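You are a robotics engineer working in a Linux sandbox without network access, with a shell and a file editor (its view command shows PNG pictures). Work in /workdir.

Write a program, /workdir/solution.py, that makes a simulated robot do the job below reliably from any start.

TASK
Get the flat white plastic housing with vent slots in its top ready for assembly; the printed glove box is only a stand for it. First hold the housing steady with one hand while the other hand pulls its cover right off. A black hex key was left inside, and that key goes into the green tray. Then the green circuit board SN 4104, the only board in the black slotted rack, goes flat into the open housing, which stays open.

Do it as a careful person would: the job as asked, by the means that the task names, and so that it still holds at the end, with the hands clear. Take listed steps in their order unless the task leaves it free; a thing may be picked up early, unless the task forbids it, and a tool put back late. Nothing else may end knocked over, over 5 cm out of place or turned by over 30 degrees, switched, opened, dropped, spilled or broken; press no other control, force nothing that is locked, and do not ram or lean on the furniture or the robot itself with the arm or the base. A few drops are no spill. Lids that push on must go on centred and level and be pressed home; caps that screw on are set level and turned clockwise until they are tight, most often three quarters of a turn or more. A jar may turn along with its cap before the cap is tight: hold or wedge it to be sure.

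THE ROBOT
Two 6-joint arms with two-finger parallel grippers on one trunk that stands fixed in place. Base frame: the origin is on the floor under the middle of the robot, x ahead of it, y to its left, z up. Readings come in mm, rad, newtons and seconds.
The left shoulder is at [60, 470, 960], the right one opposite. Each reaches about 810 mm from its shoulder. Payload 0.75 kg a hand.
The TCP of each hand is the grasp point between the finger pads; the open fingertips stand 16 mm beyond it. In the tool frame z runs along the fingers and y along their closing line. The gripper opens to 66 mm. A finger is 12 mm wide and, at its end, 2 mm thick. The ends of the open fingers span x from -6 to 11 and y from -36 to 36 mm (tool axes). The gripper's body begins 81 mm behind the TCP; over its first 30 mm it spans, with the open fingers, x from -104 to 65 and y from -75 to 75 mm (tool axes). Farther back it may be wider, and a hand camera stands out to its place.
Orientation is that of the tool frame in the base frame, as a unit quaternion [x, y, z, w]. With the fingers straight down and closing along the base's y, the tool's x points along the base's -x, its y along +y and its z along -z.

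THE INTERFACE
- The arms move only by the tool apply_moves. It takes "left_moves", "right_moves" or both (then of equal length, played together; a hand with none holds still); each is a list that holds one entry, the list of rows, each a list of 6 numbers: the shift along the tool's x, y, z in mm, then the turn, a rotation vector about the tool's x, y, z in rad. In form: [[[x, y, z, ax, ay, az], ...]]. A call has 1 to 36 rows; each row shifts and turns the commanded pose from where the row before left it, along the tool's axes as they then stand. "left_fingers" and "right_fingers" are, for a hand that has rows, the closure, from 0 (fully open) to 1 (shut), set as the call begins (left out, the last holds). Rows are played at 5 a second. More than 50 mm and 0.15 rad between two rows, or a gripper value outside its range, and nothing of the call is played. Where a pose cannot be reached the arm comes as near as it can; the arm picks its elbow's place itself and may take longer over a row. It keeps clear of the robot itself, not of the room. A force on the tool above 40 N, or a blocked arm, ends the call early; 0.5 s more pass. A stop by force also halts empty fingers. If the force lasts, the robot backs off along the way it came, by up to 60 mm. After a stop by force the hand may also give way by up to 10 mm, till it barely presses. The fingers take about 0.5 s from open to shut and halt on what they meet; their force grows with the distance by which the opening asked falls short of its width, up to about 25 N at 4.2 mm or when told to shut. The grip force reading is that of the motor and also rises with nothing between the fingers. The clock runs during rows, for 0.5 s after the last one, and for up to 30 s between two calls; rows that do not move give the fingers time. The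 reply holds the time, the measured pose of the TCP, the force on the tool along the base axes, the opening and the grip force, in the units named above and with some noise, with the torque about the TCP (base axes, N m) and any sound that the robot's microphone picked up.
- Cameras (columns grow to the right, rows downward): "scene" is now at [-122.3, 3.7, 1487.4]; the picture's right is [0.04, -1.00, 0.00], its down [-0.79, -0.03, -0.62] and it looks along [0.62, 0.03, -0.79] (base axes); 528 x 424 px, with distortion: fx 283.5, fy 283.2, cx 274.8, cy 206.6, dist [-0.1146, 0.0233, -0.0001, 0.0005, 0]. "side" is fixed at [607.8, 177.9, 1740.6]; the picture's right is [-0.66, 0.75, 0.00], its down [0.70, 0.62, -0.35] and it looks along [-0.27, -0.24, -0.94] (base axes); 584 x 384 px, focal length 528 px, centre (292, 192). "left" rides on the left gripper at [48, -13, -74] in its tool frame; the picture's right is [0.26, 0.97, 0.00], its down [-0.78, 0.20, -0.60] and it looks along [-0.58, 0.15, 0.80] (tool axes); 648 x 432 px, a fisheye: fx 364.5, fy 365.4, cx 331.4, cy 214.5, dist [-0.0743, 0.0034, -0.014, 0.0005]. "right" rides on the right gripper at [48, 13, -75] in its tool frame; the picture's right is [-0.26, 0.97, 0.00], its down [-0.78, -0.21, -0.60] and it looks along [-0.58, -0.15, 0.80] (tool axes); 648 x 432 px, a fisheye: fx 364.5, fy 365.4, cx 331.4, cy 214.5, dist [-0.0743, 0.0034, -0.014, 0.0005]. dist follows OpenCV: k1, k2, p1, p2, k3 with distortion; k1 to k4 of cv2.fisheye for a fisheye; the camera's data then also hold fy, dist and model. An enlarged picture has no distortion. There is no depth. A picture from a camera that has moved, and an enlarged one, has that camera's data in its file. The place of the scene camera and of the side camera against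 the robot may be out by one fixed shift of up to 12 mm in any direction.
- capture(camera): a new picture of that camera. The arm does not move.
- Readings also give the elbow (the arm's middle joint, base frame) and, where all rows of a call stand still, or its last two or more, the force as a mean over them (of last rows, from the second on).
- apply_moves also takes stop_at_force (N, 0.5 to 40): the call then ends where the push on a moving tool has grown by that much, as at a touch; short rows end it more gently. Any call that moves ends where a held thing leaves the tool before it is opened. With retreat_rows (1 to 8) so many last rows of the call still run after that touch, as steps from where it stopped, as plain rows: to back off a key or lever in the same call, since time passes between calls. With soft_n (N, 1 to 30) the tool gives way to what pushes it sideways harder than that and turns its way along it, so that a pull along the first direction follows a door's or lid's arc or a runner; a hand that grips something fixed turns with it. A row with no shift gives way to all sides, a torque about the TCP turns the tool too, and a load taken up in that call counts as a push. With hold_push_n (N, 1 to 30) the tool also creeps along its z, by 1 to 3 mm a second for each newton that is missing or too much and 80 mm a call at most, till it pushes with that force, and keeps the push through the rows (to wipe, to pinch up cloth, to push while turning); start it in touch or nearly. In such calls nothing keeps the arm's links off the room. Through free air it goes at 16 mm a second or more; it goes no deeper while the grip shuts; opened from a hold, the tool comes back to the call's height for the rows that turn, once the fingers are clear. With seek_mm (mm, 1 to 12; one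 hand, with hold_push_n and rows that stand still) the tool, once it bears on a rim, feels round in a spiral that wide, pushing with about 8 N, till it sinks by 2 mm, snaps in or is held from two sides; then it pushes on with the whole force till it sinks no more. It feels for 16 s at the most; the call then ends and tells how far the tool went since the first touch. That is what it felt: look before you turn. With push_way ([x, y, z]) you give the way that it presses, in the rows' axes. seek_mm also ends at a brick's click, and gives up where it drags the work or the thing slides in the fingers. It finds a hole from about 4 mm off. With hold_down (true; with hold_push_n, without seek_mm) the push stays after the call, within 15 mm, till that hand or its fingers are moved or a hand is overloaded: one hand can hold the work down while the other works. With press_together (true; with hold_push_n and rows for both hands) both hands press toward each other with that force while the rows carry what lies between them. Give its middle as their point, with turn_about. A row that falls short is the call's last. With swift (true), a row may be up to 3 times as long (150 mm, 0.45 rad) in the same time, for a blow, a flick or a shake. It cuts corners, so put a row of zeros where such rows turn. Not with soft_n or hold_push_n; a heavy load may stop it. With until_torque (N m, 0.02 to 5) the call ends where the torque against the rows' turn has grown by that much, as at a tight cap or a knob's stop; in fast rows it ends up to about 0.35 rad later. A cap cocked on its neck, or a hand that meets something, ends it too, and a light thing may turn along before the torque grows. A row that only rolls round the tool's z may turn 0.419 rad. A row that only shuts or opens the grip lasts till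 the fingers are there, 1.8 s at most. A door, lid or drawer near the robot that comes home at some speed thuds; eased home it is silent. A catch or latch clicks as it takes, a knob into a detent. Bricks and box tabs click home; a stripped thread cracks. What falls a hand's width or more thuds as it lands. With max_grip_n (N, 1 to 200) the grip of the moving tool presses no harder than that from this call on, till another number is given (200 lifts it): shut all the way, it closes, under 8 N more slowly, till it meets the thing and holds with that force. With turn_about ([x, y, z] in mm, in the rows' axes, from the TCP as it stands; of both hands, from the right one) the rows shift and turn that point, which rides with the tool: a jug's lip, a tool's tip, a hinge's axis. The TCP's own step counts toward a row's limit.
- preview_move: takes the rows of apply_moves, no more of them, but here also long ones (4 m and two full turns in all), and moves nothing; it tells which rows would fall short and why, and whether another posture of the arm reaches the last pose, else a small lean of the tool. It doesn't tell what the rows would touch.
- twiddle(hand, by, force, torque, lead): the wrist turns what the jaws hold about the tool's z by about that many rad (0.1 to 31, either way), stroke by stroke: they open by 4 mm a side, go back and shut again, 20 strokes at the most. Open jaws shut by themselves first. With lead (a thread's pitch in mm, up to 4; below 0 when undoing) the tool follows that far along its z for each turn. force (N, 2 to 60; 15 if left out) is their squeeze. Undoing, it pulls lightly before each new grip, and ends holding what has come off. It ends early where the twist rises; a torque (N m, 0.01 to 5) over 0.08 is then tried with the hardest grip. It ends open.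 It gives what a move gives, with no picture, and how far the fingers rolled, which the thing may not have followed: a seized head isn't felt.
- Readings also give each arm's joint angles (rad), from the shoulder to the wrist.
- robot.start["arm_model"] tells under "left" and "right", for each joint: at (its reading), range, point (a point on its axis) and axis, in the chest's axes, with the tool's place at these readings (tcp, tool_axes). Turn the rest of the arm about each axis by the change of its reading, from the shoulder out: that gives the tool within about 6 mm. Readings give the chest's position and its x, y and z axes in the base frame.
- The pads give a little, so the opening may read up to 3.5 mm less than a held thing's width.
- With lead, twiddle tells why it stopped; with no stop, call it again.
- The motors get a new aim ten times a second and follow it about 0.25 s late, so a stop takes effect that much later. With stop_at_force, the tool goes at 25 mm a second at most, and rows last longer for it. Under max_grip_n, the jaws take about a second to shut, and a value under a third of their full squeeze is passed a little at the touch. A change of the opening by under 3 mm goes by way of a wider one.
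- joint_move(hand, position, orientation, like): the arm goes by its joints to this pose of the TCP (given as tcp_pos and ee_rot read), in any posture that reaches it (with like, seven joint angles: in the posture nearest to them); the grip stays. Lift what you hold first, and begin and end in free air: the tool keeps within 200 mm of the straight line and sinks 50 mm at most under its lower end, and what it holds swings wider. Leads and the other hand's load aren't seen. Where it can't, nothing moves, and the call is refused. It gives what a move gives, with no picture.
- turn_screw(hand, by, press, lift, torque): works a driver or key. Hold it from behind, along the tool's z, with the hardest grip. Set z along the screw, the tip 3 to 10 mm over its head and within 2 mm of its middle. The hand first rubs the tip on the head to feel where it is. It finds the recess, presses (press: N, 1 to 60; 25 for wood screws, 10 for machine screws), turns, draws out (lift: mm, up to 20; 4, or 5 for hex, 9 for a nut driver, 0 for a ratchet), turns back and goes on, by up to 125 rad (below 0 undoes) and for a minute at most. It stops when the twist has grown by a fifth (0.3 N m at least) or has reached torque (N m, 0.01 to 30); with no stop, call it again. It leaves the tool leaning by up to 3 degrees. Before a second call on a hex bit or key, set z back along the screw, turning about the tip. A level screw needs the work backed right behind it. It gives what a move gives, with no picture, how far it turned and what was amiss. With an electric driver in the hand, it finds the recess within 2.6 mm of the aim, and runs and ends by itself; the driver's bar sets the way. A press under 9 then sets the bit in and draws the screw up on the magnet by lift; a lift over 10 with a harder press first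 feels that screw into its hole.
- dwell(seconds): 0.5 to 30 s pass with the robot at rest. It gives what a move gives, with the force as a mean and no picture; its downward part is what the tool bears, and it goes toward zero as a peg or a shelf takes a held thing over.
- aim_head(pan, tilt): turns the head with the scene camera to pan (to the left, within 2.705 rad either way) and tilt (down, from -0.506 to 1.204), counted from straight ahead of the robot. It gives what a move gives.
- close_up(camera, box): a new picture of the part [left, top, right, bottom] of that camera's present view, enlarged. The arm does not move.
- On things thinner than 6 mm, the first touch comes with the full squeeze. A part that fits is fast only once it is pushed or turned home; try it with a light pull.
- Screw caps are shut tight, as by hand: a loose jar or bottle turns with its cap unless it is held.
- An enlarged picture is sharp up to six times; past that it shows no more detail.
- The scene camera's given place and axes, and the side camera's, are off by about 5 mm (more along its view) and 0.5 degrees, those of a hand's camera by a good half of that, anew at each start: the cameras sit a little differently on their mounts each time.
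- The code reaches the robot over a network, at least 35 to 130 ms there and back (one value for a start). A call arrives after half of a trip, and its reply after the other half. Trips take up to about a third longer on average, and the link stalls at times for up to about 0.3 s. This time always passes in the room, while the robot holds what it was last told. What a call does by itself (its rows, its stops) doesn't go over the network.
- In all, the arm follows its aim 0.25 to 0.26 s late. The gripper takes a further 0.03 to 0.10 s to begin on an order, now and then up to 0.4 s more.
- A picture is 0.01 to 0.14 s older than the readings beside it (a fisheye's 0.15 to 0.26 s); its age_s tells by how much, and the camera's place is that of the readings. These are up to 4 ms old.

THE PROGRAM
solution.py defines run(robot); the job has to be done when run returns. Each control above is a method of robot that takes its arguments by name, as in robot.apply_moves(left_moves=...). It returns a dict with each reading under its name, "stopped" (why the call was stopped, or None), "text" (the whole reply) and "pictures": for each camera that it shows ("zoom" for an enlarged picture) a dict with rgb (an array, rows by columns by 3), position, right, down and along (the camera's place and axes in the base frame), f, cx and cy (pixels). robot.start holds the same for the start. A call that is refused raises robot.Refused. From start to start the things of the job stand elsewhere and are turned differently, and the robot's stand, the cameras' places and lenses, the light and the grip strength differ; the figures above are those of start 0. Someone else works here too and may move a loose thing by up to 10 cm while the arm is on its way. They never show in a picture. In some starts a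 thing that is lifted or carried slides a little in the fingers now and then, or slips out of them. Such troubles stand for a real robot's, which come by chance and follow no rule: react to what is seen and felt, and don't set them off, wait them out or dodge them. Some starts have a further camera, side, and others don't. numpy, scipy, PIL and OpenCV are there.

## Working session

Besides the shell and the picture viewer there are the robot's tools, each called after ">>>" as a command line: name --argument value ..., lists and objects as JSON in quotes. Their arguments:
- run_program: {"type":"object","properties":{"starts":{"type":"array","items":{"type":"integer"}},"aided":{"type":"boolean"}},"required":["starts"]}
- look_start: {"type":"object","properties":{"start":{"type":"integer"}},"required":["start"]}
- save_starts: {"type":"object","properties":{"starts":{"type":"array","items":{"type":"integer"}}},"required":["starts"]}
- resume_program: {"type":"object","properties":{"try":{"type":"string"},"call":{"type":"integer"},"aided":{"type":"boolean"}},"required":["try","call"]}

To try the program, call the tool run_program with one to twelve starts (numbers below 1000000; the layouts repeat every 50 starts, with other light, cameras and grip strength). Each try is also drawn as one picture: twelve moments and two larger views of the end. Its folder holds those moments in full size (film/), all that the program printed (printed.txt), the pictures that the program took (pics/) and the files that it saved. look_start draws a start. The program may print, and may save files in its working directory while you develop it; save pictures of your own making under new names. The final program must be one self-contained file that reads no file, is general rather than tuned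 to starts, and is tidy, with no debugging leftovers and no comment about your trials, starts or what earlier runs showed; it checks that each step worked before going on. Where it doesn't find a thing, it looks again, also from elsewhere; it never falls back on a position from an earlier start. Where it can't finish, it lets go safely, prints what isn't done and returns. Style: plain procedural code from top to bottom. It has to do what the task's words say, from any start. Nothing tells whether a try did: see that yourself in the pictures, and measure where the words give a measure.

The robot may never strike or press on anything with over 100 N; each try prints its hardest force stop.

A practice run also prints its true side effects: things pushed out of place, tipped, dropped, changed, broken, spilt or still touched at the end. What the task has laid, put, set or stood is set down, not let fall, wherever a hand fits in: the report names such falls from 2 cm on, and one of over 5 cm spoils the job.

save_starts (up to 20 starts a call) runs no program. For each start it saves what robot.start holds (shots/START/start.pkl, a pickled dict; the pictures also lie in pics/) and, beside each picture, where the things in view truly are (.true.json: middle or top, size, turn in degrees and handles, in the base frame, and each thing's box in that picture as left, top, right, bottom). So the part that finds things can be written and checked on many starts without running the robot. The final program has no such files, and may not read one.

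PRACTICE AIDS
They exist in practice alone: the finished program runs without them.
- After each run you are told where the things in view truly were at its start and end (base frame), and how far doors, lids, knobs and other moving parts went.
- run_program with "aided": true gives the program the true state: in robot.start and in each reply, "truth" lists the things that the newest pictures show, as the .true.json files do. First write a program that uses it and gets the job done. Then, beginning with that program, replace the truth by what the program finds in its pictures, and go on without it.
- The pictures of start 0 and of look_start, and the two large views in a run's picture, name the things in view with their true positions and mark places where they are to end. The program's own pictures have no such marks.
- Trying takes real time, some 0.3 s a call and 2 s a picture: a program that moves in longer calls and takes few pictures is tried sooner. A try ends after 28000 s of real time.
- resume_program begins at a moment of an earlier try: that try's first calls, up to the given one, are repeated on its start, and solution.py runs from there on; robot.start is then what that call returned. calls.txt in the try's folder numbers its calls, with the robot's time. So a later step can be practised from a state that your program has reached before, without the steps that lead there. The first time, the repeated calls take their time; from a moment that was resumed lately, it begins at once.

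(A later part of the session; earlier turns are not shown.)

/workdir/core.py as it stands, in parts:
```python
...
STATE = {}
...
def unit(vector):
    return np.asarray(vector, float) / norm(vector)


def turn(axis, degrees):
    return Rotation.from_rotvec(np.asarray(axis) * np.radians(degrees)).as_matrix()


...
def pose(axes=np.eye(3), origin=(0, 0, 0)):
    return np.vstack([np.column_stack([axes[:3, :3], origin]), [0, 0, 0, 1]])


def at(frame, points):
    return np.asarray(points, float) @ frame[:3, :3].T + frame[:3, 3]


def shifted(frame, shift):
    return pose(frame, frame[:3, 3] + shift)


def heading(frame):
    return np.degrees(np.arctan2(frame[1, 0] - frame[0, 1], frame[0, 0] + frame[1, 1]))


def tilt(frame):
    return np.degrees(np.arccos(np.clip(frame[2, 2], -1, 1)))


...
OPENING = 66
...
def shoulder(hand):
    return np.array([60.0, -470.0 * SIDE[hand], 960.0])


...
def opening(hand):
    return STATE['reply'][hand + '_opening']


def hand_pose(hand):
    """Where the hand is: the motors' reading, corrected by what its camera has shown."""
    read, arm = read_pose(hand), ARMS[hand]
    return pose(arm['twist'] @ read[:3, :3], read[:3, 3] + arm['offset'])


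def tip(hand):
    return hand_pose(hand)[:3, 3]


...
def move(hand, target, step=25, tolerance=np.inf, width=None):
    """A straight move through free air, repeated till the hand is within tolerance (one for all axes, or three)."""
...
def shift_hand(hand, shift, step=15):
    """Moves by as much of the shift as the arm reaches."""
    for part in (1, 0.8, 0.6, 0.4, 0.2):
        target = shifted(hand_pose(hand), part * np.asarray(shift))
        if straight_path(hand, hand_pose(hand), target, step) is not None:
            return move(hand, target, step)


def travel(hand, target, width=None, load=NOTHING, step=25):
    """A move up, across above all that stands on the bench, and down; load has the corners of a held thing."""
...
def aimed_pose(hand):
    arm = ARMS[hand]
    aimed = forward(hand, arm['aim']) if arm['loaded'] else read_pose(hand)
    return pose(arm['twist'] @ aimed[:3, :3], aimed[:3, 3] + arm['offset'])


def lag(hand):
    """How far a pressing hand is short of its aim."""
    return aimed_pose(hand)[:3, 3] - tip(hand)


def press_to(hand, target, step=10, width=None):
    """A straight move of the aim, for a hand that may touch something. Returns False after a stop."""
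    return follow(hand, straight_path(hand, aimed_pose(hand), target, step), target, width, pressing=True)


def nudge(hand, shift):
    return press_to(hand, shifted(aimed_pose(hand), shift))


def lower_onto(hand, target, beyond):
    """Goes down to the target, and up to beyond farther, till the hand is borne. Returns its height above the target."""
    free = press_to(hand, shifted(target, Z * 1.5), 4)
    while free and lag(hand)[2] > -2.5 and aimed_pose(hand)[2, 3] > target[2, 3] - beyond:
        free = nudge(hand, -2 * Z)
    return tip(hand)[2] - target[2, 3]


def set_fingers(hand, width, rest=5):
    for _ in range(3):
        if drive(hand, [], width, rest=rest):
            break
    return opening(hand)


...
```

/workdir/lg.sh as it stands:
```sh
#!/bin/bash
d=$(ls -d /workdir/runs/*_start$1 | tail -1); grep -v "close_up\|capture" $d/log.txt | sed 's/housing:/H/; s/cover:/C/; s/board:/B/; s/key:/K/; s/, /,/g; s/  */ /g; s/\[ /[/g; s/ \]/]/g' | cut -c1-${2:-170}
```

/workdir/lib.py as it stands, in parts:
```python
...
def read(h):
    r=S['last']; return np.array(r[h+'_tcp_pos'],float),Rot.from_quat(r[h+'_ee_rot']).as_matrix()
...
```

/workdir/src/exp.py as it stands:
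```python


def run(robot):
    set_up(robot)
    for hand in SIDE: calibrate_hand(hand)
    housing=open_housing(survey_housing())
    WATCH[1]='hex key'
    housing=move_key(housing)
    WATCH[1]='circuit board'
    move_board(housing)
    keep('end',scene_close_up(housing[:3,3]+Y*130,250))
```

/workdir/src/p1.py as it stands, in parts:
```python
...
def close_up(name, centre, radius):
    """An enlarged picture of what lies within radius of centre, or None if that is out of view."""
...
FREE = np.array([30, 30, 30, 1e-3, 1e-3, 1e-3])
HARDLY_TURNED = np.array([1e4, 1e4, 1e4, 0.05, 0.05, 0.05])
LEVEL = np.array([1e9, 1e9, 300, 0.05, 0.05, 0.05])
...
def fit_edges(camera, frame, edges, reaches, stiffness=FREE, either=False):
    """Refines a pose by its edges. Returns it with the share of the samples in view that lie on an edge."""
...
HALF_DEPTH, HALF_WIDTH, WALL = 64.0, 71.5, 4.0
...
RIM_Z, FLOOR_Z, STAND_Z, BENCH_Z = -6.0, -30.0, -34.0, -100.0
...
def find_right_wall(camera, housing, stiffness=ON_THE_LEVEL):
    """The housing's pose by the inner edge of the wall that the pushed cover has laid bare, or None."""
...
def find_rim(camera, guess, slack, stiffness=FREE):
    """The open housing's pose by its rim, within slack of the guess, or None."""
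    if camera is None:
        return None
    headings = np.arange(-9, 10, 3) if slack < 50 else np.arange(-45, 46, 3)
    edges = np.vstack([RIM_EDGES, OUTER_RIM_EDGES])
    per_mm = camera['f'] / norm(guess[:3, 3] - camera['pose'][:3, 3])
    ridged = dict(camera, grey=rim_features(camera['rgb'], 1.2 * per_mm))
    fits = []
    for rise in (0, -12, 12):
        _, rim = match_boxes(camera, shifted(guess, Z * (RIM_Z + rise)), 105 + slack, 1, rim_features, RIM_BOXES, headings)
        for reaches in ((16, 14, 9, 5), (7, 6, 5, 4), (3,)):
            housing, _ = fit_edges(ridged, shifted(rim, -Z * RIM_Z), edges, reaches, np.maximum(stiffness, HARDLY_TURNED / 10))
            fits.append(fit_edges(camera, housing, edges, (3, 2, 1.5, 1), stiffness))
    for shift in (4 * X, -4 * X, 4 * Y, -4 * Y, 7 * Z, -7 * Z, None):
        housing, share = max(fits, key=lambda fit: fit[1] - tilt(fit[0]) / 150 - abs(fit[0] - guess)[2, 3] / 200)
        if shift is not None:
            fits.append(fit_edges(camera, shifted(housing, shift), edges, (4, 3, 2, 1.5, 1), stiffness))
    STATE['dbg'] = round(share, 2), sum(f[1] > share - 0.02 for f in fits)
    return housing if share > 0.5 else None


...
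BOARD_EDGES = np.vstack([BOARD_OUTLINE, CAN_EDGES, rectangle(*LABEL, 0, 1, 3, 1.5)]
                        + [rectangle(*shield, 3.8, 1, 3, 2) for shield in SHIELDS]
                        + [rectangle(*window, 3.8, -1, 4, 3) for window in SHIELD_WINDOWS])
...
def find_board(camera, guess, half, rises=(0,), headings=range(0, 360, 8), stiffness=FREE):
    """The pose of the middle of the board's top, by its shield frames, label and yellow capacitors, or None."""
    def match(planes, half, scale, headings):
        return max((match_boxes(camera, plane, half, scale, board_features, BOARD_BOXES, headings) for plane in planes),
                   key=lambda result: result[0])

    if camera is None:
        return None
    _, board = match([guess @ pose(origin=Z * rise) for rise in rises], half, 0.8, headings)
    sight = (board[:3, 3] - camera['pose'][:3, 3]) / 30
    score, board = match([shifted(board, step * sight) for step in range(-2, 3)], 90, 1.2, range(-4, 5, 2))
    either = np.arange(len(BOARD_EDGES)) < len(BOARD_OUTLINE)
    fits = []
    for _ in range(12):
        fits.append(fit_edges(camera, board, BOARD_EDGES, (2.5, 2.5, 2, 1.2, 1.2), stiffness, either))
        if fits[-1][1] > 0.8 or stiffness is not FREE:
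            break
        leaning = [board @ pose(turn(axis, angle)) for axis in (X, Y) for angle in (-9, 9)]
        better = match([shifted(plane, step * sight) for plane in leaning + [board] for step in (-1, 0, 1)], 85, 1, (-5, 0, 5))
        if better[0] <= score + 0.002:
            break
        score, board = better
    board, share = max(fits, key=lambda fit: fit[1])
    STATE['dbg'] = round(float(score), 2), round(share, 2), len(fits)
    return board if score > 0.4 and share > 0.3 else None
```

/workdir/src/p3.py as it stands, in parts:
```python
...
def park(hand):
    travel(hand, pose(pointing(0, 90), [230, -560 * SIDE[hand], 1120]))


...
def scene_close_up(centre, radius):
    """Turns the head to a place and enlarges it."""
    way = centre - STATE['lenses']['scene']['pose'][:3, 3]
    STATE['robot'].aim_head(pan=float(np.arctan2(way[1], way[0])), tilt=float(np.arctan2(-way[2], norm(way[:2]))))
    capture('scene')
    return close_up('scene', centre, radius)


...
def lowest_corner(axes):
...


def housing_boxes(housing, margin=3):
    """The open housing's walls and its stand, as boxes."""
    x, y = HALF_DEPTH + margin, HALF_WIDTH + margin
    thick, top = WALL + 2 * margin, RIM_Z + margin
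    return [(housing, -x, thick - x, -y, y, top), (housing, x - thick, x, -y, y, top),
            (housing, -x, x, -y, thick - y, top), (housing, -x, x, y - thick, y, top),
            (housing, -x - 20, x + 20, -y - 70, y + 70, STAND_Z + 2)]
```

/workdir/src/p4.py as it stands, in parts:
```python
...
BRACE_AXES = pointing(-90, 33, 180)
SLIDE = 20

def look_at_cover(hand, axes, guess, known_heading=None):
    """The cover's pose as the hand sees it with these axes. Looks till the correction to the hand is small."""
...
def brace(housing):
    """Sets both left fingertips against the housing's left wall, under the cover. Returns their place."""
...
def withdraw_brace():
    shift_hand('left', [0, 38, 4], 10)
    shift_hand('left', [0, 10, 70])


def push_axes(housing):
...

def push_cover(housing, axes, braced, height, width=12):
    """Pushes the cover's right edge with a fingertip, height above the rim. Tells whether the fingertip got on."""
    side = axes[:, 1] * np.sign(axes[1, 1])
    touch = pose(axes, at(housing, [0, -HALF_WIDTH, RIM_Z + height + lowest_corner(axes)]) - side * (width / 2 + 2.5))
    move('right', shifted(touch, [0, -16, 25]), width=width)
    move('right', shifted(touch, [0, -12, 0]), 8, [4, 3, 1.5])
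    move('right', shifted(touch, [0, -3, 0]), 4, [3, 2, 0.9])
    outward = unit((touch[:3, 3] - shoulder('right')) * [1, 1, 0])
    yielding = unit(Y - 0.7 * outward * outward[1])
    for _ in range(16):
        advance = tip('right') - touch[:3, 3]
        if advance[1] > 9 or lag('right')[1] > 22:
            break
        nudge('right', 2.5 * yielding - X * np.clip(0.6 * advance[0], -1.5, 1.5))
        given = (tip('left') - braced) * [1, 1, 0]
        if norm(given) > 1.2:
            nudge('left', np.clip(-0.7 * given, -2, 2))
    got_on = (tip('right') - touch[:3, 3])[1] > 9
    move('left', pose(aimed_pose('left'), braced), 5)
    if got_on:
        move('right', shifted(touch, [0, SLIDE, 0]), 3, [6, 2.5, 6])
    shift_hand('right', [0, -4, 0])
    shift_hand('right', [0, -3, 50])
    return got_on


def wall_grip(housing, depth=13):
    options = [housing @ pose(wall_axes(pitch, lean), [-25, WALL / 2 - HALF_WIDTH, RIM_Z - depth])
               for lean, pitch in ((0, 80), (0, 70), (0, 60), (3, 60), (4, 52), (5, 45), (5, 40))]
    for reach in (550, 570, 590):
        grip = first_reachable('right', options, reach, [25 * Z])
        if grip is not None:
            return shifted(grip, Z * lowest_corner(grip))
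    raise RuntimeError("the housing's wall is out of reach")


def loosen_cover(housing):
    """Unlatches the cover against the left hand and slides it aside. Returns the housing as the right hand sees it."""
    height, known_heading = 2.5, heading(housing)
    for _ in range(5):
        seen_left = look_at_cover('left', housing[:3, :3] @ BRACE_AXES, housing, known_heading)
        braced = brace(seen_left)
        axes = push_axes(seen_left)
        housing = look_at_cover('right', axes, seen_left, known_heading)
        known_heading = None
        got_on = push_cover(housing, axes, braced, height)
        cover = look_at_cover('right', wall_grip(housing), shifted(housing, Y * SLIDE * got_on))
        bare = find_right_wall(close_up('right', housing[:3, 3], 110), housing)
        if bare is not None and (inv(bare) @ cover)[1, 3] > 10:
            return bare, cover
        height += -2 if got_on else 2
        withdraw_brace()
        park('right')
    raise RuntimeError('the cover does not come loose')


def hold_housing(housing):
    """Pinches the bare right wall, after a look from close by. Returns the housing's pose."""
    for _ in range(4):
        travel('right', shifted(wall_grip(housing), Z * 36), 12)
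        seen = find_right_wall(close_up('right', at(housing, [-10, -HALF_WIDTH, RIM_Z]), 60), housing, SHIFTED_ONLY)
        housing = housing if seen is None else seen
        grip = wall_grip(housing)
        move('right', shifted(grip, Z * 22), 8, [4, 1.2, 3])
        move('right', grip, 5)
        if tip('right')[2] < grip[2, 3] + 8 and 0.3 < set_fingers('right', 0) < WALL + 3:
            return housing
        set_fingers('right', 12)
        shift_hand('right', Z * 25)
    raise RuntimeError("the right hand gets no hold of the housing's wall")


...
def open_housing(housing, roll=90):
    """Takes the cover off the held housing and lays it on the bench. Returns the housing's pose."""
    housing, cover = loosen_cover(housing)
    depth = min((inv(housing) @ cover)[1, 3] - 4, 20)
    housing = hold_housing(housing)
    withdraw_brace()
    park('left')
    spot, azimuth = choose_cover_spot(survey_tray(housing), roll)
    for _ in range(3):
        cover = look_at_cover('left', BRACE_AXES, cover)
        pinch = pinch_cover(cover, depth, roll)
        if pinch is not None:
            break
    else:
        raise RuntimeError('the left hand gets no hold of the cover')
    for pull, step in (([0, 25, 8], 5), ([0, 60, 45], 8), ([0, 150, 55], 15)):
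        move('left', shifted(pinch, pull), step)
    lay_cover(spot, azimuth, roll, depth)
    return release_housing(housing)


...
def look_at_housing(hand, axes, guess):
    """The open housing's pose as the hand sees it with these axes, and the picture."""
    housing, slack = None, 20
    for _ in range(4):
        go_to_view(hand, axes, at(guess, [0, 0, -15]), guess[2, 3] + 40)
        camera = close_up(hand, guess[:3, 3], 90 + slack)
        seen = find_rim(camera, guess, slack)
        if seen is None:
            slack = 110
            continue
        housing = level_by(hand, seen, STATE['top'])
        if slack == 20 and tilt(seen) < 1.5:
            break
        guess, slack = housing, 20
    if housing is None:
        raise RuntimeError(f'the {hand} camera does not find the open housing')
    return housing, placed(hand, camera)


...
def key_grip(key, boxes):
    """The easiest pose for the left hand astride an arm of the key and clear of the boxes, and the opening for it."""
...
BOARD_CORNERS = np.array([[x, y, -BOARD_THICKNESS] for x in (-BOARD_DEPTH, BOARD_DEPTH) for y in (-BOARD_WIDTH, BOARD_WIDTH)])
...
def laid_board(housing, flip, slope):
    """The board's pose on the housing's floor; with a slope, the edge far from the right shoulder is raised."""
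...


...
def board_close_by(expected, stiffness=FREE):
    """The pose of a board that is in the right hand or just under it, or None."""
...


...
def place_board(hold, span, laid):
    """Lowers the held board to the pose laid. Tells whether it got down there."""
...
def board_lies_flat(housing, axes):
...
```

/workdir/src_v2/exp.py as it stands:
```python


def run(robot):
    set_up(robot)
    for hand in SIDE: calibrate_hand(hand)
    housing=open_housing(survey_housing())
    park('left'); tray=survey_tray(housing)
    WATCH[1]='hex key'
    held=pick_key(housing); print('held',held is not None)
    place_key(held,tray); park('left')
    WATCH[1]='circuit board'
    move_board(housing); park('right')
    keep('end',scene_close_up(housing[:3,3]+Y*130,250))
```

```bash
cd /workdir; sed -n 250,500p src/p4.py
```

```text
        best, least = ((grip, width), cost) if cost < least else (best, least)
    if least > 220:
        raise RuntimeError('the key lies where the hand cannot grip it')
    return best


def looking_down(place, aside=0):
    """Axes in which the left hand easily looks at a place."""
    options = [pose(pointing(aside - 90, pitch, 180), place + [0, 50, 60]) for pitch in (70, 60, 50, 40)]
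    easy = first_reachable('left', options, 570)
    return options[-1] if easy is None else easy


def look_for_key(axes, housing, tray):
    """The poses of the housing and the key, which is sought in the housing, beside it and in the tray."""
    housing, camera = look_at_housing('left', axes, housing)
    key = find_key(camera, shifted(housing, Z * FLOOR_Z), HALF_WIDTH - 10)
    for part in (0.5, 1):
        place = (1 - part) * housing[:3, 3] + part * tray[:3, 3]
        if key is None:
            go_to_view('left', axes, place, STATE['top'] + 20)
            camera = close_up('left', place, 160)
        for level in (BENCH_Z, STAND_Z):
            if key is None:
                key = find_key(camera, pose(origin=[*place[:2], STATE['top'] + level]), 120, LEVEL)
    return housing, key


def pick_key(key, grip, width):
    """Lifts the key, after a look from close by. Returns its middle's pose in the hand, or None without it."""
    travel('left', shifted(grip, Z * 45), OPENING)
    seen = fit_key(close_up('left', key[:3, 3], 70), key)
    if seen is not None:
        key, grip = seen, seen @ inv(key) @ grip
    move('left', shifted(grip, Z * 34), width=width)
    move('left', shifted(grip, Z * 14), 8, 2)
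    if lower_onto('left', grip, 10) < 10:
        set_fingers('left', 0)
    shift_hand('left', Z * 12, 5)
    shift_hand('left', Z * 45, 10)
    return inv(grip) @ pose(origin=at(key, KEY_MIDDLE)) if holds_key() else None


def holds_key():
    return 1.5 < opening('left') < 9


def look_at_tray(axes, tray, housing, load):
    """The tray's pose as the left hand sees it, and the picture."""
    for _ in range(3):
        go_to_view('left', axes, tray[:3, 3], STATE['top'] - 5, None, load)
        camera = close_up('left', tray[:3, 3], 200)
        guess, tray = tray, find_tray(camera, pose(origin=tray[:3, 3]), 200)
        if tray is None:
            park('left')
            tray = survey_tray(housing)
        elif norm(tray[:3, 3] - guess[:3, 3]) < 35:
            break
    return tray, camera


def place_key(held, tray, housing):
    """Sets the held key down in the middle of the tray. Returns the tray's pose and the key's, if it shows there."""
    in_tray = shifted(tray, Z * (TRAY_FLOOR - TRAY_HEIGHT + 2.5))
    options = [pose(turn(Z, angle), in_tray[:3, 3]) @ inv(held) for angle in range(0, 360, 10)]
    lay = min(options, key=lambda lay: (strain('left', lay, shifted(lay, Z * 130)) / 10) ** 2
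              + 15 * norm(rotvec(lay @ inv(hand_pose('left')))))
    seen, _ = look_at_tray(lay, tray, housing, at(held, [[x, y, -2.5] for x in (-50, 50) for y in (-50, 50)]))
    lay = shifted(lay, seen[:3, 3] - tray[:3, 3])
    if holds_key():
        move('left', shifted(lay, Z * 45), 15)
        move('left', shifted(lay, Z * 16), 8, 4)
        lower_onto('left', lay, 14)
        set_fingers('left', 18)
        shift_hand('left', Z * 60, 10)
    set_fingers('left', OPENING, 2)
    tray, camera = look_at_tray(lay, seen, housing, NOTHING)
    return tray, find_key(camera, shifted(tray, Z * (TRAY_FLOOR - TRAY_HEIGHT)), 60)


def lies_in(key, tray):
    return key is not None and np.abs(at(inv(tray) @ key, KEY_EDGES[:, :3])[:, :2]).max() < TRAY_HALF


def move_key(housing):
    """Takes the key to the tray, and fetches it again if it gets lost on the way. Returns the housing's pose."""
    park('left')
    tray, axes = survey_tray(housing), looking_down(housing[:3, 3])
    for attempt in range(10):
        housing, key = look_for_key(axes, housing, tray)
        if key is None:
            axes = looking_down(housing[:3, 3], 25 * (attempt % 3 - 1))
            continue
        if not lies_in(key, tray):
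            grip, width = key_grip(key, housing_boxes(housing) + [(tray, -TRAY_HALF - 6, TRAY_HALF + 6, -TRAY_HALF - 6, TRAY_HALF + 6, 3)])
            looked, axes = axes, grip
            held = pick_key(key, grip, width) if norm(rotvec(grip[:3, :3] @ looked[:3, :3].T)) < 0.5 else None
            if held is None:
                continue
            tray, key = place_key(held, tray, housing)
        if lies_in(key, tray):
            park('left')
            return housing
    raise RuntimeError('the key does not get into the tray')


# ---------------------------------------------------------------- the circuit board

BOARD_GRIPS = (((10.0, 3.3), 0, 26.5, 0), ((10.0, 3.3), 180, 26.5, 0), ((20.8, 12.0), 90, 35.5, 0),
               ((20.8, 12.0), 270, 35.5, 0), ((13.0, -6.5), 90, 17.0, 10))
BOARD_CORNERS = np.array([[x, y, -BOARD_THICKNESS] for x in (-BOARD_DEPTH, BOARD_DEPTH) for y in (-BOARD_WIDTH, BOARD_WIDTH)])


def in_rack(points, board, camera):
    """Whether a point beside the board and below the rack's top shows black, so that it may be in the rack."""
    x, y, _ = at(inv(board), points).T
    low = (points[:, 2] < STATE['top'] + BENCH_Z + RACK_HEIGHT + 6) & ((abs(x) > BOARD_DEPTH) | (abs(y) > BOARD_WIDTH))
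    return low.any() and map_coordinates(camera['grey'], project(camera, points[low]).T[::-1], order=0).min() < 90


def laid_board(housing, flip, slope):
    """The board's pose on the housing's floor; with a slope, the edge far from the right shoulder is raised."""
    outward = unit((housing[:3, 3] - shoulder('right')) * [1, 1, 0])
    board = pose(turn(np.cross(outward, Z), slope) @ housing[:3, :3] @ turn(Z, flip), housing[:3, 3])
    return shifted(board, Z * (housing[2, 3] + FLOOR_Z - at(board, BOARD_CORNERS)[:, 2].min()))


def plan_board(board, camera, housing):
    """The easiest way to hold the board for both its taking and its laying: hand on board, span, flip and slope."""
    best, least = None, np.inf
    for middle, azimuth, span, doubt in BOARD_GRIPS:
        for pitch in (65, 75, 55, 85, 95, 105, 115, 48, 125, 42):
            axes = pointing(azimuth, pitch, 180)
            hold = pose(axes, [*middle, 1.5 + lowest_corner(axes)])
            taking = strain('right', board @ hold, shifted(board @ hold, Z * 110))
            if taking == np.inf or in_rack(at(board @ hold, hand_points(span + 14)), board, camera):
                continue
            for flip in (0, 180):
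                for slope in (0, 4, 8, 12, 15):
                    laying = laid_board(housing, flip, slope) @ hold
                    cost = doubt + (taking / 12) ** 2 + 5 * slope + ((pitch - 70) / 6) ** 2
                    cost += (strain('right', laying, shifted(laying, Z * 50)) / 10) ** 2 if cost < least else 0
                    if cost < least and not intrusion(at(laying, hand_points(span + 8)), housing_boxes(housing)):
                        cost += 15 * np.abs(solve('right', laying) - solve('right', board @ hold)).max()
                        best, least = ((hold, span, flip, slope), cost) if cost < least else (best, least)
    if best is None:
        raise RuntimeError('the board lies where the hand cannot grip it')
    return best


def look_at_well(housing, hold, flip, slope):
    """The housing's pose as the right hand sees it from just above the place where it will lay the board."""
    housing, _ = look_at_housing('right', laid_board(housing, flip, slope) @ hold, housing)
    travel('right', shifted(laid_board(housing, flip, slope) @ hold, Z * 45), OPENING)
    seen = find_rim(close_up('right', housing[:3, 3], 130), housing, 10, LEVEL)
    return seen if seen is not None and norm(seen[:3, 3] - housing[:3, 3]) < 12 else housing


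def look_at_board(hold, guess):
    """The board's pose as the right hand sees it when turned for the hold, or None."""
    board, headings = None, range(-8, 9, 4)
    for _ in range(4):
        floor = max(guess[2, 3] + 45, STATE['top'] + BENCH_Z + RACK_HEIGHT + 20)
        go_to_view('right', guess @ hold, guess[:3, 3], floor)
        half = 120 if len(headings) < 10 else 200
        seen = find_board(close_up('right', guess[:3, 3], half), guess, half, (-25, 0, 25), headings)
        if seen is None:
            headings = range(0, 360, 8)
            continue
        board = level_by('right', seen) if tilt(seen) < 5 else seen
        if norm(rotvec(board @ inv(guess))) < 0.15 and norm(board[:3, 3] - guess[:3, 3]) < 25:
            break
        guess, headings = board, range(-8, 9, 4)
    return board


def board_close_by(expected, stiffness=FREE):
    """The pose of a board that is in the right hand or just under it, or None."""
    return find_board(close_up('right', expected[:3, 3], 85), expected, 105, (0,), range(-8, 9, 4), stiffness)


def pick_board(board, hold, span):
    """Lifts the board, after a look from close by. Tells whether the hand holds it."""
    travel('right', shifted(board @ hold, Z * 40), OPENING)
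    seen = board_close_by(board, HARDLY_TURNED * 10)
    grip = (board if seen is None else seen) @ hold
    move('right', shifted(grip, Z * 30), width=span + 14)
    move('right', shifted(grip, Z * 18), 8, 1.5)
    if lower_onto('right', grip, 0) < 5:
        set_fingers('right', 0)
    shift_hand('right', Z * 12, 4)
    shift_hand('right', Z * max(30, STATE['top'] + 25 - tip('right')[2]), 10)
    return abs(opening('right') - span) < 5


def housing_from_above(guess):
    """The open housing's pose by the scene camera, whose view the hands must leave free, or None."""
    return find_rim(scene_close_up(guess[:3, 3], 170), guess, 100, LEVEL)


def place_board(hold, span, laid):
    """Lowers the held board to the pose laid. Tells whether it got down there."""
    held = inv(hold)
    travel('right', shifted(laid @ hold, Z * 50), load=at(held, BOARD_CORNERS), step=15)
    seen = board_close_by(hand_pose('right') @ held)
    target = laid @ (hold if seen is None else inv(seen) @ hand_pose('right'))
    move('right', shifted(target, Z * 34), 8, 1.2)
    press_to('right', shifted(target, Z * 16), 4)
    return lag('right')[2] > -4.5 and lower_onto('right', target, 8) < 12


def board_lies_flat(housing, axes):
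    housing, camera = look_at_housing('right', axes, housing)
    board = find_board(camera, shifted(housing, Z * FLOOR_Z), 110, (0, 20), (-5, 0, 5, 175, 180, 185))
    if board is None:
        return False
    corners = at(inv(housing) @ board, BOARD_CORNERS)
    print('corners', corners.ravel())
    return corners[:, 2].max() < FLOOR_Z + 8 and np.all(np.abs(corners.mean(0)[:2]) < 8)


def move_board(housing):
    """Lays the board into the housing, and fetches it again if it gets lost or doesn't lie flat."""
    for _ in range(5):
        park('right')
        board, camera = survey_board(housing)
        board = levelled(board) if tilt(board) < 5 else board
        hold, span, flip, slope = plan_board(board, camera, housing)
        print('plan', hold[:3, 2], span, flip, slope)
        housing = look_at_well(housing, hold, flip, slope)
        corrections = {name: ARMS['right'][name] for name in ('twist', 'offset')}
        board = look_at_board(hold, board)
        before = housing_from_above(housing)
        if board is None or strain('right', board @ hold) == np.inf or not pick_board(board, hold, span):
            continue
        ARMS['right'].update(corrections)
        now = housing_from_above(housing)
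        if before is not None and now is not None and norm((now - before)[:2, 3]) > 4:
            housing = shifted(housing, (now - before)[:3, 3] * [1, 1, 0]) @ pose(turn(Z, heading(now) - heading(before)))
        place_board(hold, span, laid_board(housing, flip, slope))
        set_fingers('right', span + 8)
        shift_hand('right', Z * 50, 8)
        if board_lies_flat(housing, laid_board(housing, flip, 0) @ hold):
            park('right')
            return
    raise RuntimeError('the board does not get flat into the housing')
```

```bash
cd /workdir; cp -r src src_v3; python3 - <<'EOF'
import re
p=open('src/p4.py').read()
a=p.index('def push_cover'); b=p.index('def wall_grip')
p=p[:a]+'''def approach_edge(cover, axes, height):
    """Sets the right fingertips before the cover's right edge, height above the rim. Returns the pose of the touch."""
    touch = pose(axes, at(cover, [0, -HALF_WIDTH, RIM_Z + height + lowest_corner(axes)]) - 4 * Y)
    move('right', shifted(touch, [0, -16, 25]), width=3)
    move('right', shifted(touch, [0, -12, 0]), 8, [4, 3, 1.5])
    move('right', shifted(touch, [0, -3, 0]), 4, [3, 2, 0.9])
    return touch


def unlatch(touch, braced):
    """Pushes the cover's edge, with the left hand holding against it. Tells whether the fingertips got on."""
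    outward = unit((touch[:3, 3] - shoulder('right')) * [1, 1, 0])
    yielding = unit(Y - 0.7 * outward * outward[1])
    for _ in range(16):
        advance = tip('right') - touch[:3, 3]
        if advance[1] > 9 or lag('right')[1] > 22:
            break
        nudge('right', 2.5 * yielding - X * np.clip(0.6 * advance[0], -1.5, 1.5))
        given = (tip('left') - braced) * [1, 1, 0]
        if norm(given) > 1.2:
            nudge('left', np.clip(-0.7 * given, -2, 2))
    got_on = (tip('right') - touch[:3, 3])[1] > 9
    if not got_on:
        shift_hand('right', -3 * Y)
    move('left', pose(aimed_pose('left'), braced + 20 * Y), 5)
    return got_on


def slide_cover(housing, touch, distance, expected):
    """Pushes the loose cover along the rim, then looks. Returns the poses of the housing (or None) and the cover."""
    if distance:
        move('right', shifted(touch, Y * distance), 3, [6, 2.5, 6])
    shift_hand('right', [0, -4, 0])
    shift_hand('right', [0, -3, 50])
    cover = look_at_cover('right', wall_grip(housing), shifted(housing, Y * expected))
    return find_right_wall(close_up('right', housing[:3, 3], 110), housing), cover


'''+p[b:]
a=p.index('def loosen_cover'); b=p.index('def hold_housing')
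p=p[:a]+'''def overhang(housing, cover):
    return 0 if housing is None else (inv(housing) @ cover)[1, 3]


def loosen_cover(housing):
    """Unlatches the cover against the left hand and slides it aside. Returns both poses as the right hand sees them."""
    height, known_heading = 2.5, heading(housing)
    for _ in range(6):
        seen_left = look_at_cover('left', housing[:3, :3] @ BRACE_AXES, housing, known_heading)
        braced = brace(seen_left)
        axes = push_axes(seen_left)
        housing = look_at_cover('right', axes, seen_left, known_heading)
        known_heading = None
        if norm((housing - seen_left)[:2, 3]) < 25:
            touch = approach_edge(housing, axes, height)
            distance = SLIDE * unlatch(touch, braced)
            bare, cover = slide_cover(housing, touch, distance, distance)
            for _ in range(3):
                if 8 < overhang(bare, cover) < SLIDE - 5:
                    touch = approach_edge(cover, axes, height)
                    bare, cover = slide_cover(bare, touch, SLIDE + 1 - overhang(bare, cover), SLIDE)
            if overhang(bare, cover) > 15:
                return bare, cover
            height += -2 if distance else 2
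        withdraw_brace()
        park('right')
    raise RuntimeError('the cover does not come loose')


'''+p[b:]
p=p.replace("SLIDE = 20","SLIDE = 28")
p=p.replace("""    shift_hand('left', [0, 38, 4], 10)
""","""    shift_hand('left', [0, 30, 2], 10)
""")
p=p.replace("depth = min((inv(housing) @ cover)[1, 3] - 4, 20)","depth = min(overhang(housing, cover) - 5, 20)")
p=p.replace("if slack == 20 and tilt(seen) < 1.5:","if slack == 20 and tilt(seen) < 1.5 and abs(seen[2, 3] - STATE['top']) < 5:")
p=p.replace("key_grip(key, housing_boxes(housing) + [","key_grip(key, housing_boxes(housing, key) + [")
p=p.replace("housing_boxes(housing)):","housing_boxes(housing, housing)):")
p=p.replace('''    return find_rim(scene_close_up(guess[:3, 3], 170), guess, 100, LEVEL)
''','''    camera = scene_close_up(guess[:3, 3], 170)
    seen = find_rim(camera, guess, 100, LEVEL)
    if seen is None:
        return None
    sight = (seen - camera['pose'])[:3, 3]
    return shifted(seen, sight * (guess - seen)[2, 3] / sight[2])
''')
open('src/p4.py','w').write(p)
p=open('src/p3.py').read()
a=p.index('def housing_boxes')
p=p[:a]+'''def housing_boxes(housing, thing, margin=3):
    """What the fingers have to keep out of: for a thing in the housing all but the well, else the housing and its stand."""
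    top = RIM_Z + margin
    if np.all(np.abs((inv(housing) @ thing)[:2, 3]) < [HALF_DEPTH, HALF_WIDTH]):
        x, y, far = HALF_DEPTH - WALL - margin, HALF_WIDTH - WALL - margin, 200
        return [(housing, -far, -x, -far, far, top), (housing, x, far, -far, far, top),
                (housing, -far, far, -far, -y, top), (housing, -far, far, y, far, top)]
    x, y = HALF_DEPTH + margin, HALF_WIDTH + margin
    return [(housing, -x, x, -y, y, top), (housing, -x - 10, x + 10, -y - 60, y + 60, STAND_Z)]
'''
open('src/p3.py','w').write(p)
EOF
./lg.sh 3 | sed -n '/find_board/,$p' | head -90
```

```text
 30 find_board [458. -270.3 872.6] h-0.2 t0.3 ((0.7684955),0.9069767441860465)
plan [0. 0.6 -0.8] 17.0 0 0
#172 302s r n38 [451.1 -42.7 979.] lag[-0.3 1. -1.4] d526 F18 op65.9/0 H[442,2,880]/-90/0 B[458,-262,868]/-90/0 
 31 find_rim [434. -1. 898.4] h-0.0 t11.7 (0.44375,0.7491039426523297,(-0.0),(-
#174 306s r n3 [427.6 -43.1 980.7] lag[-0.1 0.5 -3.1] d493 F22 op65.9/0 H[442,2,880]/-90/0 B[458,-262,868]/-90/0 
 32 find_rim [422.3 3.3 893.4] h-0.0 t10.8 (0.41324921135646686,0.8270440251572327,(0.0),n
#176 308s r n2 [448.9 -43. 978.1] lag[-1.6 1. -0.5] d529 F21 op65.9/0 H[442,2,880]/-90/0 B[458,-262,868]/-90/0 
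 33 find_rim [438.6 2.7 900.3] h-0.1 t0.5 (0.453125,0.7816455696202531,(-0.0),(
#178 312s r n4 [452.7 -4.6 938.5] lag[-0.5 1. 1.2] d544 F21 op65.9/0 H[442,2,880]/-90/0 B[458,-262,868]/-90/0 
#179 313s r n1 [452.9 -3.3 922.6] lag[-0.6 -0.5 0.2] d540 F8 op65.9/0 H[442,2,880]/-90/0 B[458,-262,868]/-90/0 
 34 find_rim [438.5 3. 900.7] h0.0 t0.0 (0.6070287539936102,0.7986577181208053,(-0.0),n
#181 316s r n1 [453.3 -3.1 940.4] lag[-0.4 -0.2 -0.6] d544 F9 op65.9/0 H[442,2,880]/-90/0 B[458,-262,868]/-90/0 
#182 320s r n11 [465.9 -315.7 960.6] lag[0.8 -0. 2.8] d439 F16 op65.9/0 H[442,2,880]/-90/0 B[458,-262,868]/-90/0 
 35 find_board [451. -261.6 865.1] h0.9 t0.9 ((0.852716),1.0)
 36 find_rim [443.4 -8.2 912.2] h-0.5 t0.0 (0.85625,0.861198738170347,(0.0),(0.0
#187 325s r n3 [463.2 -268.3 939.2] lag[2.3 -0.1 0.5] d441 F12 op65.9/0 H[442,2,880]/-90/0 B[458,-262,868]/-90/0 
#188 326s r n2 [464.8 -268.4 909.5] lag[0.7 0.1 -0.5] d433 F7 op65.9/0 H[442,2,880]/-90/0 B[458,-262,868]/-90/0 
 37 find_board [453.3 -261.8 865.2] h1.3 t0.2 ((0.8090557),0.8367346938775511)
#190 328s r n1 [465.1 -267. 901.1] lag[1.2 -0.8 -1.6] d430 F6 op31.1/0 H[442,2,880]/-90/0 B[458,-262,868]/-90/0 
#191 329s r n2 [465.5 -267.5 887.2] lag[1. -0.6 0.3] d428 F6 op31.1/0 H[442,2,880]/-90/0 B[458,-262,868]/-90/0 
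#192 331s rP n5 [465.9 -268.1 870.8] lag[0.5 0. 0.2] d424 F6 op31.1/0 H[442,2,880]/-90/0 B[458,-262,868]/-90/0 
#193 332s rP n1 [466.5 -267.8 870.1] lag[-0. -0.2 -1.1] d424 F8 op30.8/0 H[442,2,880]/-90/0 B[459,-262,868]/-90/0 
#194 334s r n0 [466.5 -267.8 869.6] lag[-0. -0.2 -0.6] d424 F6 op15.8/33 H[442,2,880]/-90/0 B[459,-262,868]/-90/0 
#195 336s r n4 [465.5 -267.8 880.4] lag[1. -0. 1.2] d424 F12 op15.8/33 H[442,2,880]/-90/0 B[458,-262,879]/-90/0 
#196 338s r n5 [464.9 -268.3 926.2] lag[0.6 0.5 0.7] d436 F11 op15.8/33 H[442,2,880]/-90/0 B[456,-262,925]/-90/0 
 38 find_rim [444.3 -7.9 910.8] h-0.4 t0.0 (0.85625,0.9059561128526645,(0.0),(0.
#200 342s r n2 [465.2 -267.8 945.2] lag[-0.4 -0.6 -1.6] d442 F10 op0.0/26 H[442,2,880]/-90/0 B[471,-264,842]/-90/27 
#201 343s r n18 [466. -265.5 946.2] lag[-0. 0. 0.] d443 F3 op0.0/26 H[442,2,880]/-90/0 B[471,-259,839]/-90/24 stopped in row 2 (right hand): the held thing left the tool;
#202 347s r n18 [452. -5.7 946.5] lag[-0.5 2.1 -3.7] d543 F24 op0.0/26 H[442,2,880]/-90/0 B[471,-259,839]/-90/24 
#203 348s r n2 [451.8 -5.4 929.1] lag[-0.3 1.9 -2.6] d540 F7 op0.0/26 H[442,2,880]/-90/0 B[471,-259,839]/-90/24 
 39 find_board None ((0.32164106),0.11188811188811189)
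#205 350s r n3 [451. -6.4 911.5] lag[0.5 2.9 -1.] d534 F7 op0.0/25 H[442,2,880]/-90/0 B[471,-259,839]/-90/24 
#206 352s r n1 [450.8 -5.5 911.4] lag[0.7 2. -0.8] d535 F22 op0.0/26 H[442,2,880]/-90/0 B[471,-259,839]/-90/24 
#207 352s r n1 [450.9 -5.3 911.4] lag[0.4 1.8 -0.9] d536 F20 op0.0/26 H[442,2,880]/-90/0 B[471,-259,839]/-90/24 
#208 354s r n1 [450.9 -5.2 911.2] lag[0.2 1.7 -0.7] d536 F17 op0.0/26 H[442,2,880]/-90/0 B[471,-259,839]/-90/24 
#209 354s r n1 [451.3 -5. 910.] lag[-0.2 1.6 0.5] d536 F17 op0.0/26 H[442,2,880]/-90/0 B[471,-259,839]/-90/24 
#210 356s r n1 [451.4 -4.9 910.] lag[-0. 1.5 0.6] d536 F8 op0.0/26 H[442,2,880]/-90/0 B[471,-259,839]/-90/24 
#211 356s r n1 [451.4 -4.9 909.9] lag[-0. 1.5 0.7] d536 F19 op0.0/25 H[442,2,880]/-90/0 B[471,-259,839]/-90/24 
#212 358s rP n5 [451.6 -5.2 893.4] lag[-0.2 1.8 -0.8] d532 F8 op0.0/25 H[442,2,880]/-90/0 B[471,-259,839]/-90/24 
#213 360s rP n4 [451.6 -5.4 878.] lag[-0.2 1.9 0.] d529 F8 op0.0/26 H[442,2,880]/-90/0 B[471,-259,839]/-90/24 
#214 361s rP n1 [451.5 -5.3 875.7] lag[-0.1 1.9 0.3] d529 F7 op0.0/26 H[442,2,880]/-90/0 B[471,-259,839]/-90/24 
#215 362s rP n1 [451.9 -5. 875.6] lag[-0.5 1.6 -1.5] d529 F7 op0.0/26 H[442,2,880]/-90/0 B[471,-259,839]/-90/24 
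#216 363s rP n1 [452.4 -4. 875.7] lag[-1. 0.6 -3.6] d528 F11 op0.0/26 H[443,3,880]/-90/0 B[471,-259,839]/-90/24 
#217 365s r n0 [453.1 -4.8 875.5] lag[-1.7 1.4 -3.4] d528 F9 op24.9/0 H[435,3,880]/-90/0 B[471,-259,839]/-90/24 
#218 367s r n7 [452.3 -6.5 931.2] lag[0.9 1.7 -5.7] d537 F9 op25.0/0 H[435,2,880]/-90/0 B[471,-259,839]/-90/24 
#219 369s r n3 [448.1 -43.7 978.9] lag[-0.6 1.2 -2.5] d528 F23 op65.8/0 H[435,2,880]/-90/0 B[471,-259,839]/-90/24 
 40 find_rim [432.1 3.4 901.8] h-0.1 t0.1 (0.569620253164557,0.7974683544303798,(-0.0),np
 41 find_board None ((0.28605554),0.17207792207792208)
#222 381s r n38 [230.5 -562.5 1118.6] lag[-0.5 2.5 1.4] d410 F13 op65.8/0 H[435,2,880]/-90/0 B[471,-259,839]/-90/24 
 42 find_board [510.3 -285.5 800.7] h17.3 t1.5 ((0.6020945),0.569620253164557)
plan [0. 0.4 -0.9] 17.0 0 0
#227 396s r n41 [447. -28.5 982.2] lag[0.5 2.5 0.6] d565 F24 op65.8/0 H[435,2,880]/-90/0 B[471,-259,839]/-90/24 
 43 find_rim [434.7 3.3 903.3] h-0.3 t0.2 (0.48125,0.8871473354231975,(0.0),(0.
#229 399s r n3 [446.6 -5.2 923.5] lag[1.3 1.8 -1.4] d561 F7 op65.8/0 H[435,2,880]/-90/0 B[471,-259,839]/-90/24 
 44 find_rim [433.9 3.1 901.7] h-0.1 t0.0 (0.5993589743589743,0.7821782178217822,(-0.0),n
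#231 402s r n1 [446.3 -7.1 942.9] lag[0.3 1.9 -3.8] d565 F11 op65.8/0 H[435,2,880]/-90/0 B[471,-259,839]/-90/24 
#232 406s r n15 [528.5 -312.4 938.] lag[-1. 1.9 0.9] d526 F22 op65.8/0 H[435,2,880]/-90/0 B[471,-259,839]/-90/24 
#233 407s r n2 [527.8 -311.7 898.8] lag[-0.3 1.2 -0.9] d515 F8 op65.8/0 H[435,2,880]/-90/0 B[471,-259,839]/-90/24 
 45 find_board [450.5 -246.6 788.3] h5.0 t1.7 ((0.554465),0.3355263157894737)
#235 409s r n2 [528.7 -311. 940.1] lag[-0.9 -0.8 -0.6] d528 F7 op65.8/0 H[435,2,880]/-90/0 B[471,-259,839]/-90/24 
#236 412s r n7 [461.9 -273.1 939.6] lag[0.7 1.6 -0.6] d459 F19 op65.8/0 H[435,2,880]/-90/0 B[471,-259,839]/-90/24 
#237 413s r n3 [462.1 -272.1 886.8] lag[0.5 0.6 0.2] d442 F7 op65.8/0 H[435,2,880]/-90/0 B[471,-259,839]/-90/24 
 46 find_board None ((0.7050034),0.2719033232628399)
#239 415s r n1 [461.6 -272.3 885.9] lag[0.9 0.8 0.6] d441 F7 op65.8/0 H[435,2,880]/-90/0 B[471,-259,839]/-90/24 
 47 find_board [466.8 -258.1 826.7] h2.0 t3.5 ((0.68491906),0.4155844155844156)
#241 421s r n2 [475.7 -285.7 925.1] lag[0.7 2.4 -0.3] d460 F9 op65.8/0 H[435,2,880]/-90/0 B[471,-259,839]/-90/24 
 48 find_board [465.5 -250.7 818.1] h2.8 t1.4 ((0.7239828),0.3535031847133758)
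 49 find_rim [436.1 -7.4 912.2] h-0.5 t0.0 (0.88125,0.839622641509434,(0.0),(0.0
#246 426s r n1 [474.5 -286.5 940.2] lag[1.2 0.8 -0.3] d464 F9 op65.8/0 H[435,2,880]/-90/0 B[471,-259,839]/-90/24 
#247 427s r n2 [476. -258.1 937.2] lag[0.2 1.9 1.7] d470 F16 op65.8/0 H[435,2,880]/-90/0 B[471,-259,839]/-90/24 
#248 429s r n4 [474.9 -258. 862.1] lag[1.3 1.7 -0.] d446 F7 op65.8/0 H[435,2,880]/-90/0 B[471,-259,839]/-90/24 
 50 find_board [466.7 -258.2 826.4] h2.3 t0.4 ((0.7383136),0.3079268292682927)
#250 431s r n1 [480. -266.9 860.] lag[-0. 2.7 -0.2] d447 F15 op30.7/0 H[435,2,880]/-90/0 B[471,-259,839]/-90/24 
#251 432s r n2 [478.3 -264.8 847.8] lag[1.7 0.7 0.] d445 F7 op30.7/0 H[435,2,880]/-90/0 B[471,-259,839]/-90/24 
#252 433s r n1 [479.3 -263.9 848.1] lag[0.6 -0.2 -0.3] d445 F15 op30.7/0 H[435,2,880]/-90/0 B[471,-259,839]/-90/24 
#253 435s rP n5 [481.9 -263. 843.5] lag[-2. -1.1 -12.2] d442 F21 op31.5/2 H[435,2,880]/-90/0 B[473,-259,838]/-90/24 
#254 437s r n4 [481.8 -262.9 854.6] lag[0.2 -0.1 1.] d443 F10 op31.0/0 H[435,2,880]/-90/0 B[473,-259,839]/-90/24 
#255 439s r n8 [481. -262.7 926.5] lag[0.8 -0.2 0.4] d463 F10 op31.0/0 H[435,2,880]/-90/0 B[473,-259,839]/-90/24 
#256 440s r n1 [480.8 -262.7 940.6] lag[0.2 0. -1.] d468 F9 op31.0/0 H[435,2,880]/-90/0 B[473,-259,839]/-90/24 
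#257 447s r n32 [228.5 -561.9 1117.7] lag[1.5 1.9 2.3] d403 F12 op31.0/0 H[435,2,880]/-90/0 B[473,-259,839]/-90/24 
 51 find_board [509.5 -283.2 803.6] h20.5 t0.9 ((0.5987755),0.6483870967741936)
plan [0. 0.4 -0.9] 17.0 0 0
#262 463s r n41 [438.9 -24.2 954.4] lag[0.4 2.4 0.] d565 F24 op66.0/0 H[435,2,880]/-90/0 B[473,-259,839]/-90/24 
 52 find_rim [436.8 5.1 894.9] h-0.3 t5.8 (0.6107594936708861,0.828,(-0.0),(-0.
#264 465s r n2 [446.6 -32.8 987.4] lag[0.1 2.8 -3.3] d557 F23 op66.0/0 H[435,2,880]/-90/0 B[473,-259,839]/-90/24 
 53 find_rim [434.1 2.6 911.7] h-0.4 t0.4 (0.5579937304075235,0.889589905362776,(0.0),np.
#266 467s r n3 [447.7 -6.5 919.4] lag[-0.4 3. 2.7] d559 F23 op66.0/0 H[435,2,880]/-90/0 B[473,-259,839]/-90/24 
 54 find_rim [433.5 3.2 901.6] h-0.2 t0.0 (0.6025641025641025,0.8193979933110368,(0.0),np
#268 469s r n1 [447.5 -8.4 939.7] lag[0.3 1.9 -0.5] d564 F8 op66.0/0 H[435,2,880]/-90/0 B[473,-259,839]/-90/24 
#269 473s r n15 [527.3 -310.4 939.1] lag[0.8 3.1 -0.1] d529 F23 op66.0/0 H[435,2,880]/-90/0 B[473,-259,839]/-90/24 
```

```bash
cd /workdir; cat an20.py; python3 - <<'EOF'
p=open('src/p1.py').read()
a=p.index("    fits = []\n    for _ in range(12):"); b=p.index("    board, share = max(fits, key=lambda fit: fit[1])\n    STATE['dbg'] = round(float(score)")
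p=p[:a]+'''    fits = [fit_edges(camera, board, BOARD_EDGES, (2.5, 2.5, 2, 1.2, 1.2), stiffness, either)]
    for lean in (24, 12, 9, 9, 6, 6, 4, 4) if stiffness is FREE else ():
        if fits[-1][1] > 0.8:
            break
        leaning = [board @ pose(turn(axis, angle)) for axis in (X, Y) for angle in (-lean, lean)] + [board]
        better = match([shifted(plane, lean / 9 * step * sight) for plane in leaning for step in (-1, -0.5, 0, 0.5, 1)],
                       90, 1, np.linspace(-lean, lean, 2 * (lean // 8) + 3))
        if better[0] > score + 0.002:
            score, board = better
            fits.append(fit_edges(camera, board, BOARD_EDGES, (2.5, 2.5, 2, 1.2, 1.2), stiffness, either))
'''+p[b:]
open('src/p1.py','w').write(p)
EOF
./mk.sh exp.py; time python3 an20.py $(basename $(ls -d runs/026*start3))
```

```text
from sv import *
import time,sys
L=load(sys.argv[1]); ims=[]
for i,e in enumerate(L):
    if e['tag']=='find_board':
        a=list(e['args']); 
        if len(a)>4 and np.all(a[4]==FREE): a[4]=FREE
        t=time.time(); r=find_board(e['cam'],*a); T=e['truth'].get('circuit board',{})
        print(i,None if r is None else (r[:3,3].round(),round(heading(r)),r[:3,2].round(2)),STATE['dbg'],f'{time.time()-t:.1f}s',T.get('centre'),T.get('tilt'))
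        ims.append(draw(e['cam'],r,BOARD_EDGES))
mos(ims[-12:],4,'a.png',0.5)
30 (array([ 458., -270.,  873.]), 0, array([-0.,  0.,  1.])) (0.77, 0.91, 1) 4.1s [458.0, -262.0, 868.0] 0
35 (array([ 451., -262.,  865.]), 1, array([ 0.01, -0.  ,  1.  ])) (0.85, 1.0, 1) 0.9s [458.0, -262.0, 868.0] 0
37 (array([ 453., -262.,  865.]), 1, array([-0., -0.,  1.])) (0.81, 0.84, 1) 0.7s [458.0, -262.0, 868.0] 0
39 None (0.38, 0.16, 7) 15.3s [471.0, -259.0, 839.0] 24
41 None (0.34, 0.17, 2) 15.9s [471.0, -259.0, 839.0] 24
42 (array([ 473., -270.,  844.]), 1, array([-0.05,  0.38,  0.92])) (0.73, 0.87, 3) 12.2s [471.0, -259.0, 839.0] 24
45 (array([ 467., -263.,  838.]), 1, array([0.01, 0.4 , 0.92])) (0.74, 0.86, 8) 15.4s [471.0, -259.0, 839.0] 24
46 (array([ 467., -260.,  837.]), 1, array([-0.01,  0.37,  0.93])) (0.83, 0.89, 2) 4.4s [471.0, -259.0, 839.0] 24
47 (array([ 468., -260.,  837.]), 1, array([-0.01,  0.37,  0.93])) (0.86, 0.9, 2) 8.2s [471.0, -259.0, 839.0] 24
48 (array([ 468., -255.,  840.]), 1, array([-0.  ,  0.32,  0.95])) (0.73, 0.9, 2) 4.1s [471.0, -259.0, 839.0] 24
50 (array([ 467., -258.,  826.]), 2, array([ 0.  , -0.01,  1.  ])) (0.74, 0.31, 1) 0.6s [471.0, -259.0, 839.0] 24
51 (array([ 469., -268.,  848.]), 0, array([0.01, 0.4 , 0.92])) (0.74, 0.93, 3) 11.2s [473.0, -259.0, 839.0] 24
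55 (array([ 468., -262.,  838.]), 1, array([0.01, 0.4 , 0.91])) (0.77, 0.87, 6) 12.2s [473.0, -259.0, 839.0] 24
56 (array([ 468., -262.,  838.]), 1, array([0.01, 0.41, 0.91])) (0.78, 0.94, 2) 7.1s [473.0, -259.0, 839.0] 24
57 (array([ 468., -257.,  838.]), 1, array([0.01, 0.36, 0.93])) (0.87, 0.92, 2) 3.9s [473.0, -259.0, 839.0] 24
59 None (0.68, 0.24, 1) 0.6s [473.0, -259.0, 839.0] 24
61 (array([434.,  -4., 912.]), 1, array([-0.05,  0.38,  0.92])) (0.69, 0.67, 6) 15.2s [435.0, -3.0, 915.0] 23
63 (array([433.,   8., 875.]), 0, array([-0.01,  0.  ,  1.  ])) (0.89, 1.0, 1) 0.7s [434.0, 7.0, 878.0] 0
real	2m15.996s
user	2m13.907s
sys	0m0.581s
```

```bash
cd /workdir; python3 - <<'EOF'
p=open('src/p1.py').read()
p=p.replace("for lean in (24, 12, 9, 9, 6, 6, 4, 4) if stiffness is FREE else ():","for lean in (24, 12, 9, 9, 6, 6, 4) if stiffness is FREE and score > 0.38 else ():")
open('src/p1.py','w').write(p)
p=open('src/p4.py').read()
a=p.index('def pick_board'); b=p.index('def housing_from_above')
p=p[:a]+'''def holds_board(span):
    return abs(opening('right') - span) < 5


def pick_board(board, hold, span):
    """Lifts the board, after a look from close by. Tells whether the hand holds it."""
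    travel('right', shifted(board @ hold, Z * 40), OPENING)
    seen = board_close_by(board, HARDLY_TURNED * 10)
    if seen is None:
        return False
    grip = seen @ hold
    move('right', shifted(grip, Z * 30), width=span + 14)
    move('right', shifted(grip, Z * 18), 8, 1.5)
    if lower_onto('right', grip, 0) < 5:
        set_fingers('right', 0)
    if not holds_board(span):
        set_fingers('right', span + 14)
    shift_hand('right', Z * 12, 4)
    shift_hand('right', Z * max(30, STATE['top'] + 25 - tip('right')[2]), 10)
    return holds_board(span)


'''+p[b:]
a=p.index('def place_board'); b=p.index('def board_lies_flat')
p=p[:a]+'''def place_board(hold, span, laid):
    """Lowers the held board toward the pose laid till it is borne, and lets go. Tells whether it was held till then."""
    held = inv(hold)
    travel('right', shifted(laid @ hold, Z * 50), load=at(held, BOARD_CORNERS), step=15)
    if not holds_board(span):
        return False
    seen = board_close_by(hand_pose('right') @ held)
    target = laid @ (hold if seen is None else inv(seen) @ hand_pose('right'))
    move('right', shifted(target, Z * 34), 8, 1.2)
    press_to('right', shifted(target, Z * 16), 4)
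    if lag('right')[2] > -4.5:
        lower_onto('right', target, 8)
    set_fingers('right', span + 8)
    shift_hand('right', Z * 50, 8)
    return True


'''+p[b:]
p=p.replace('''        place_board(hold, span, laid_board(housing, flip, slope))
        set_fingers('right', span + 8)
        shift_hand('right', Z * 50, 8)
        if board_lies_flat(housing, laid_board(housing, flip, 0) @ hold):
''','''        placed_well = place_board(hold, span, laid_board(housing, flip, slope))
        if placed_well and board_lies_flat(housing, laid_board(housing, flip, 0) @ hold):
''')
open('src/p4.py','w').write(p)
EOF
./mk.sh exp.py
```

```text
(no output)
```

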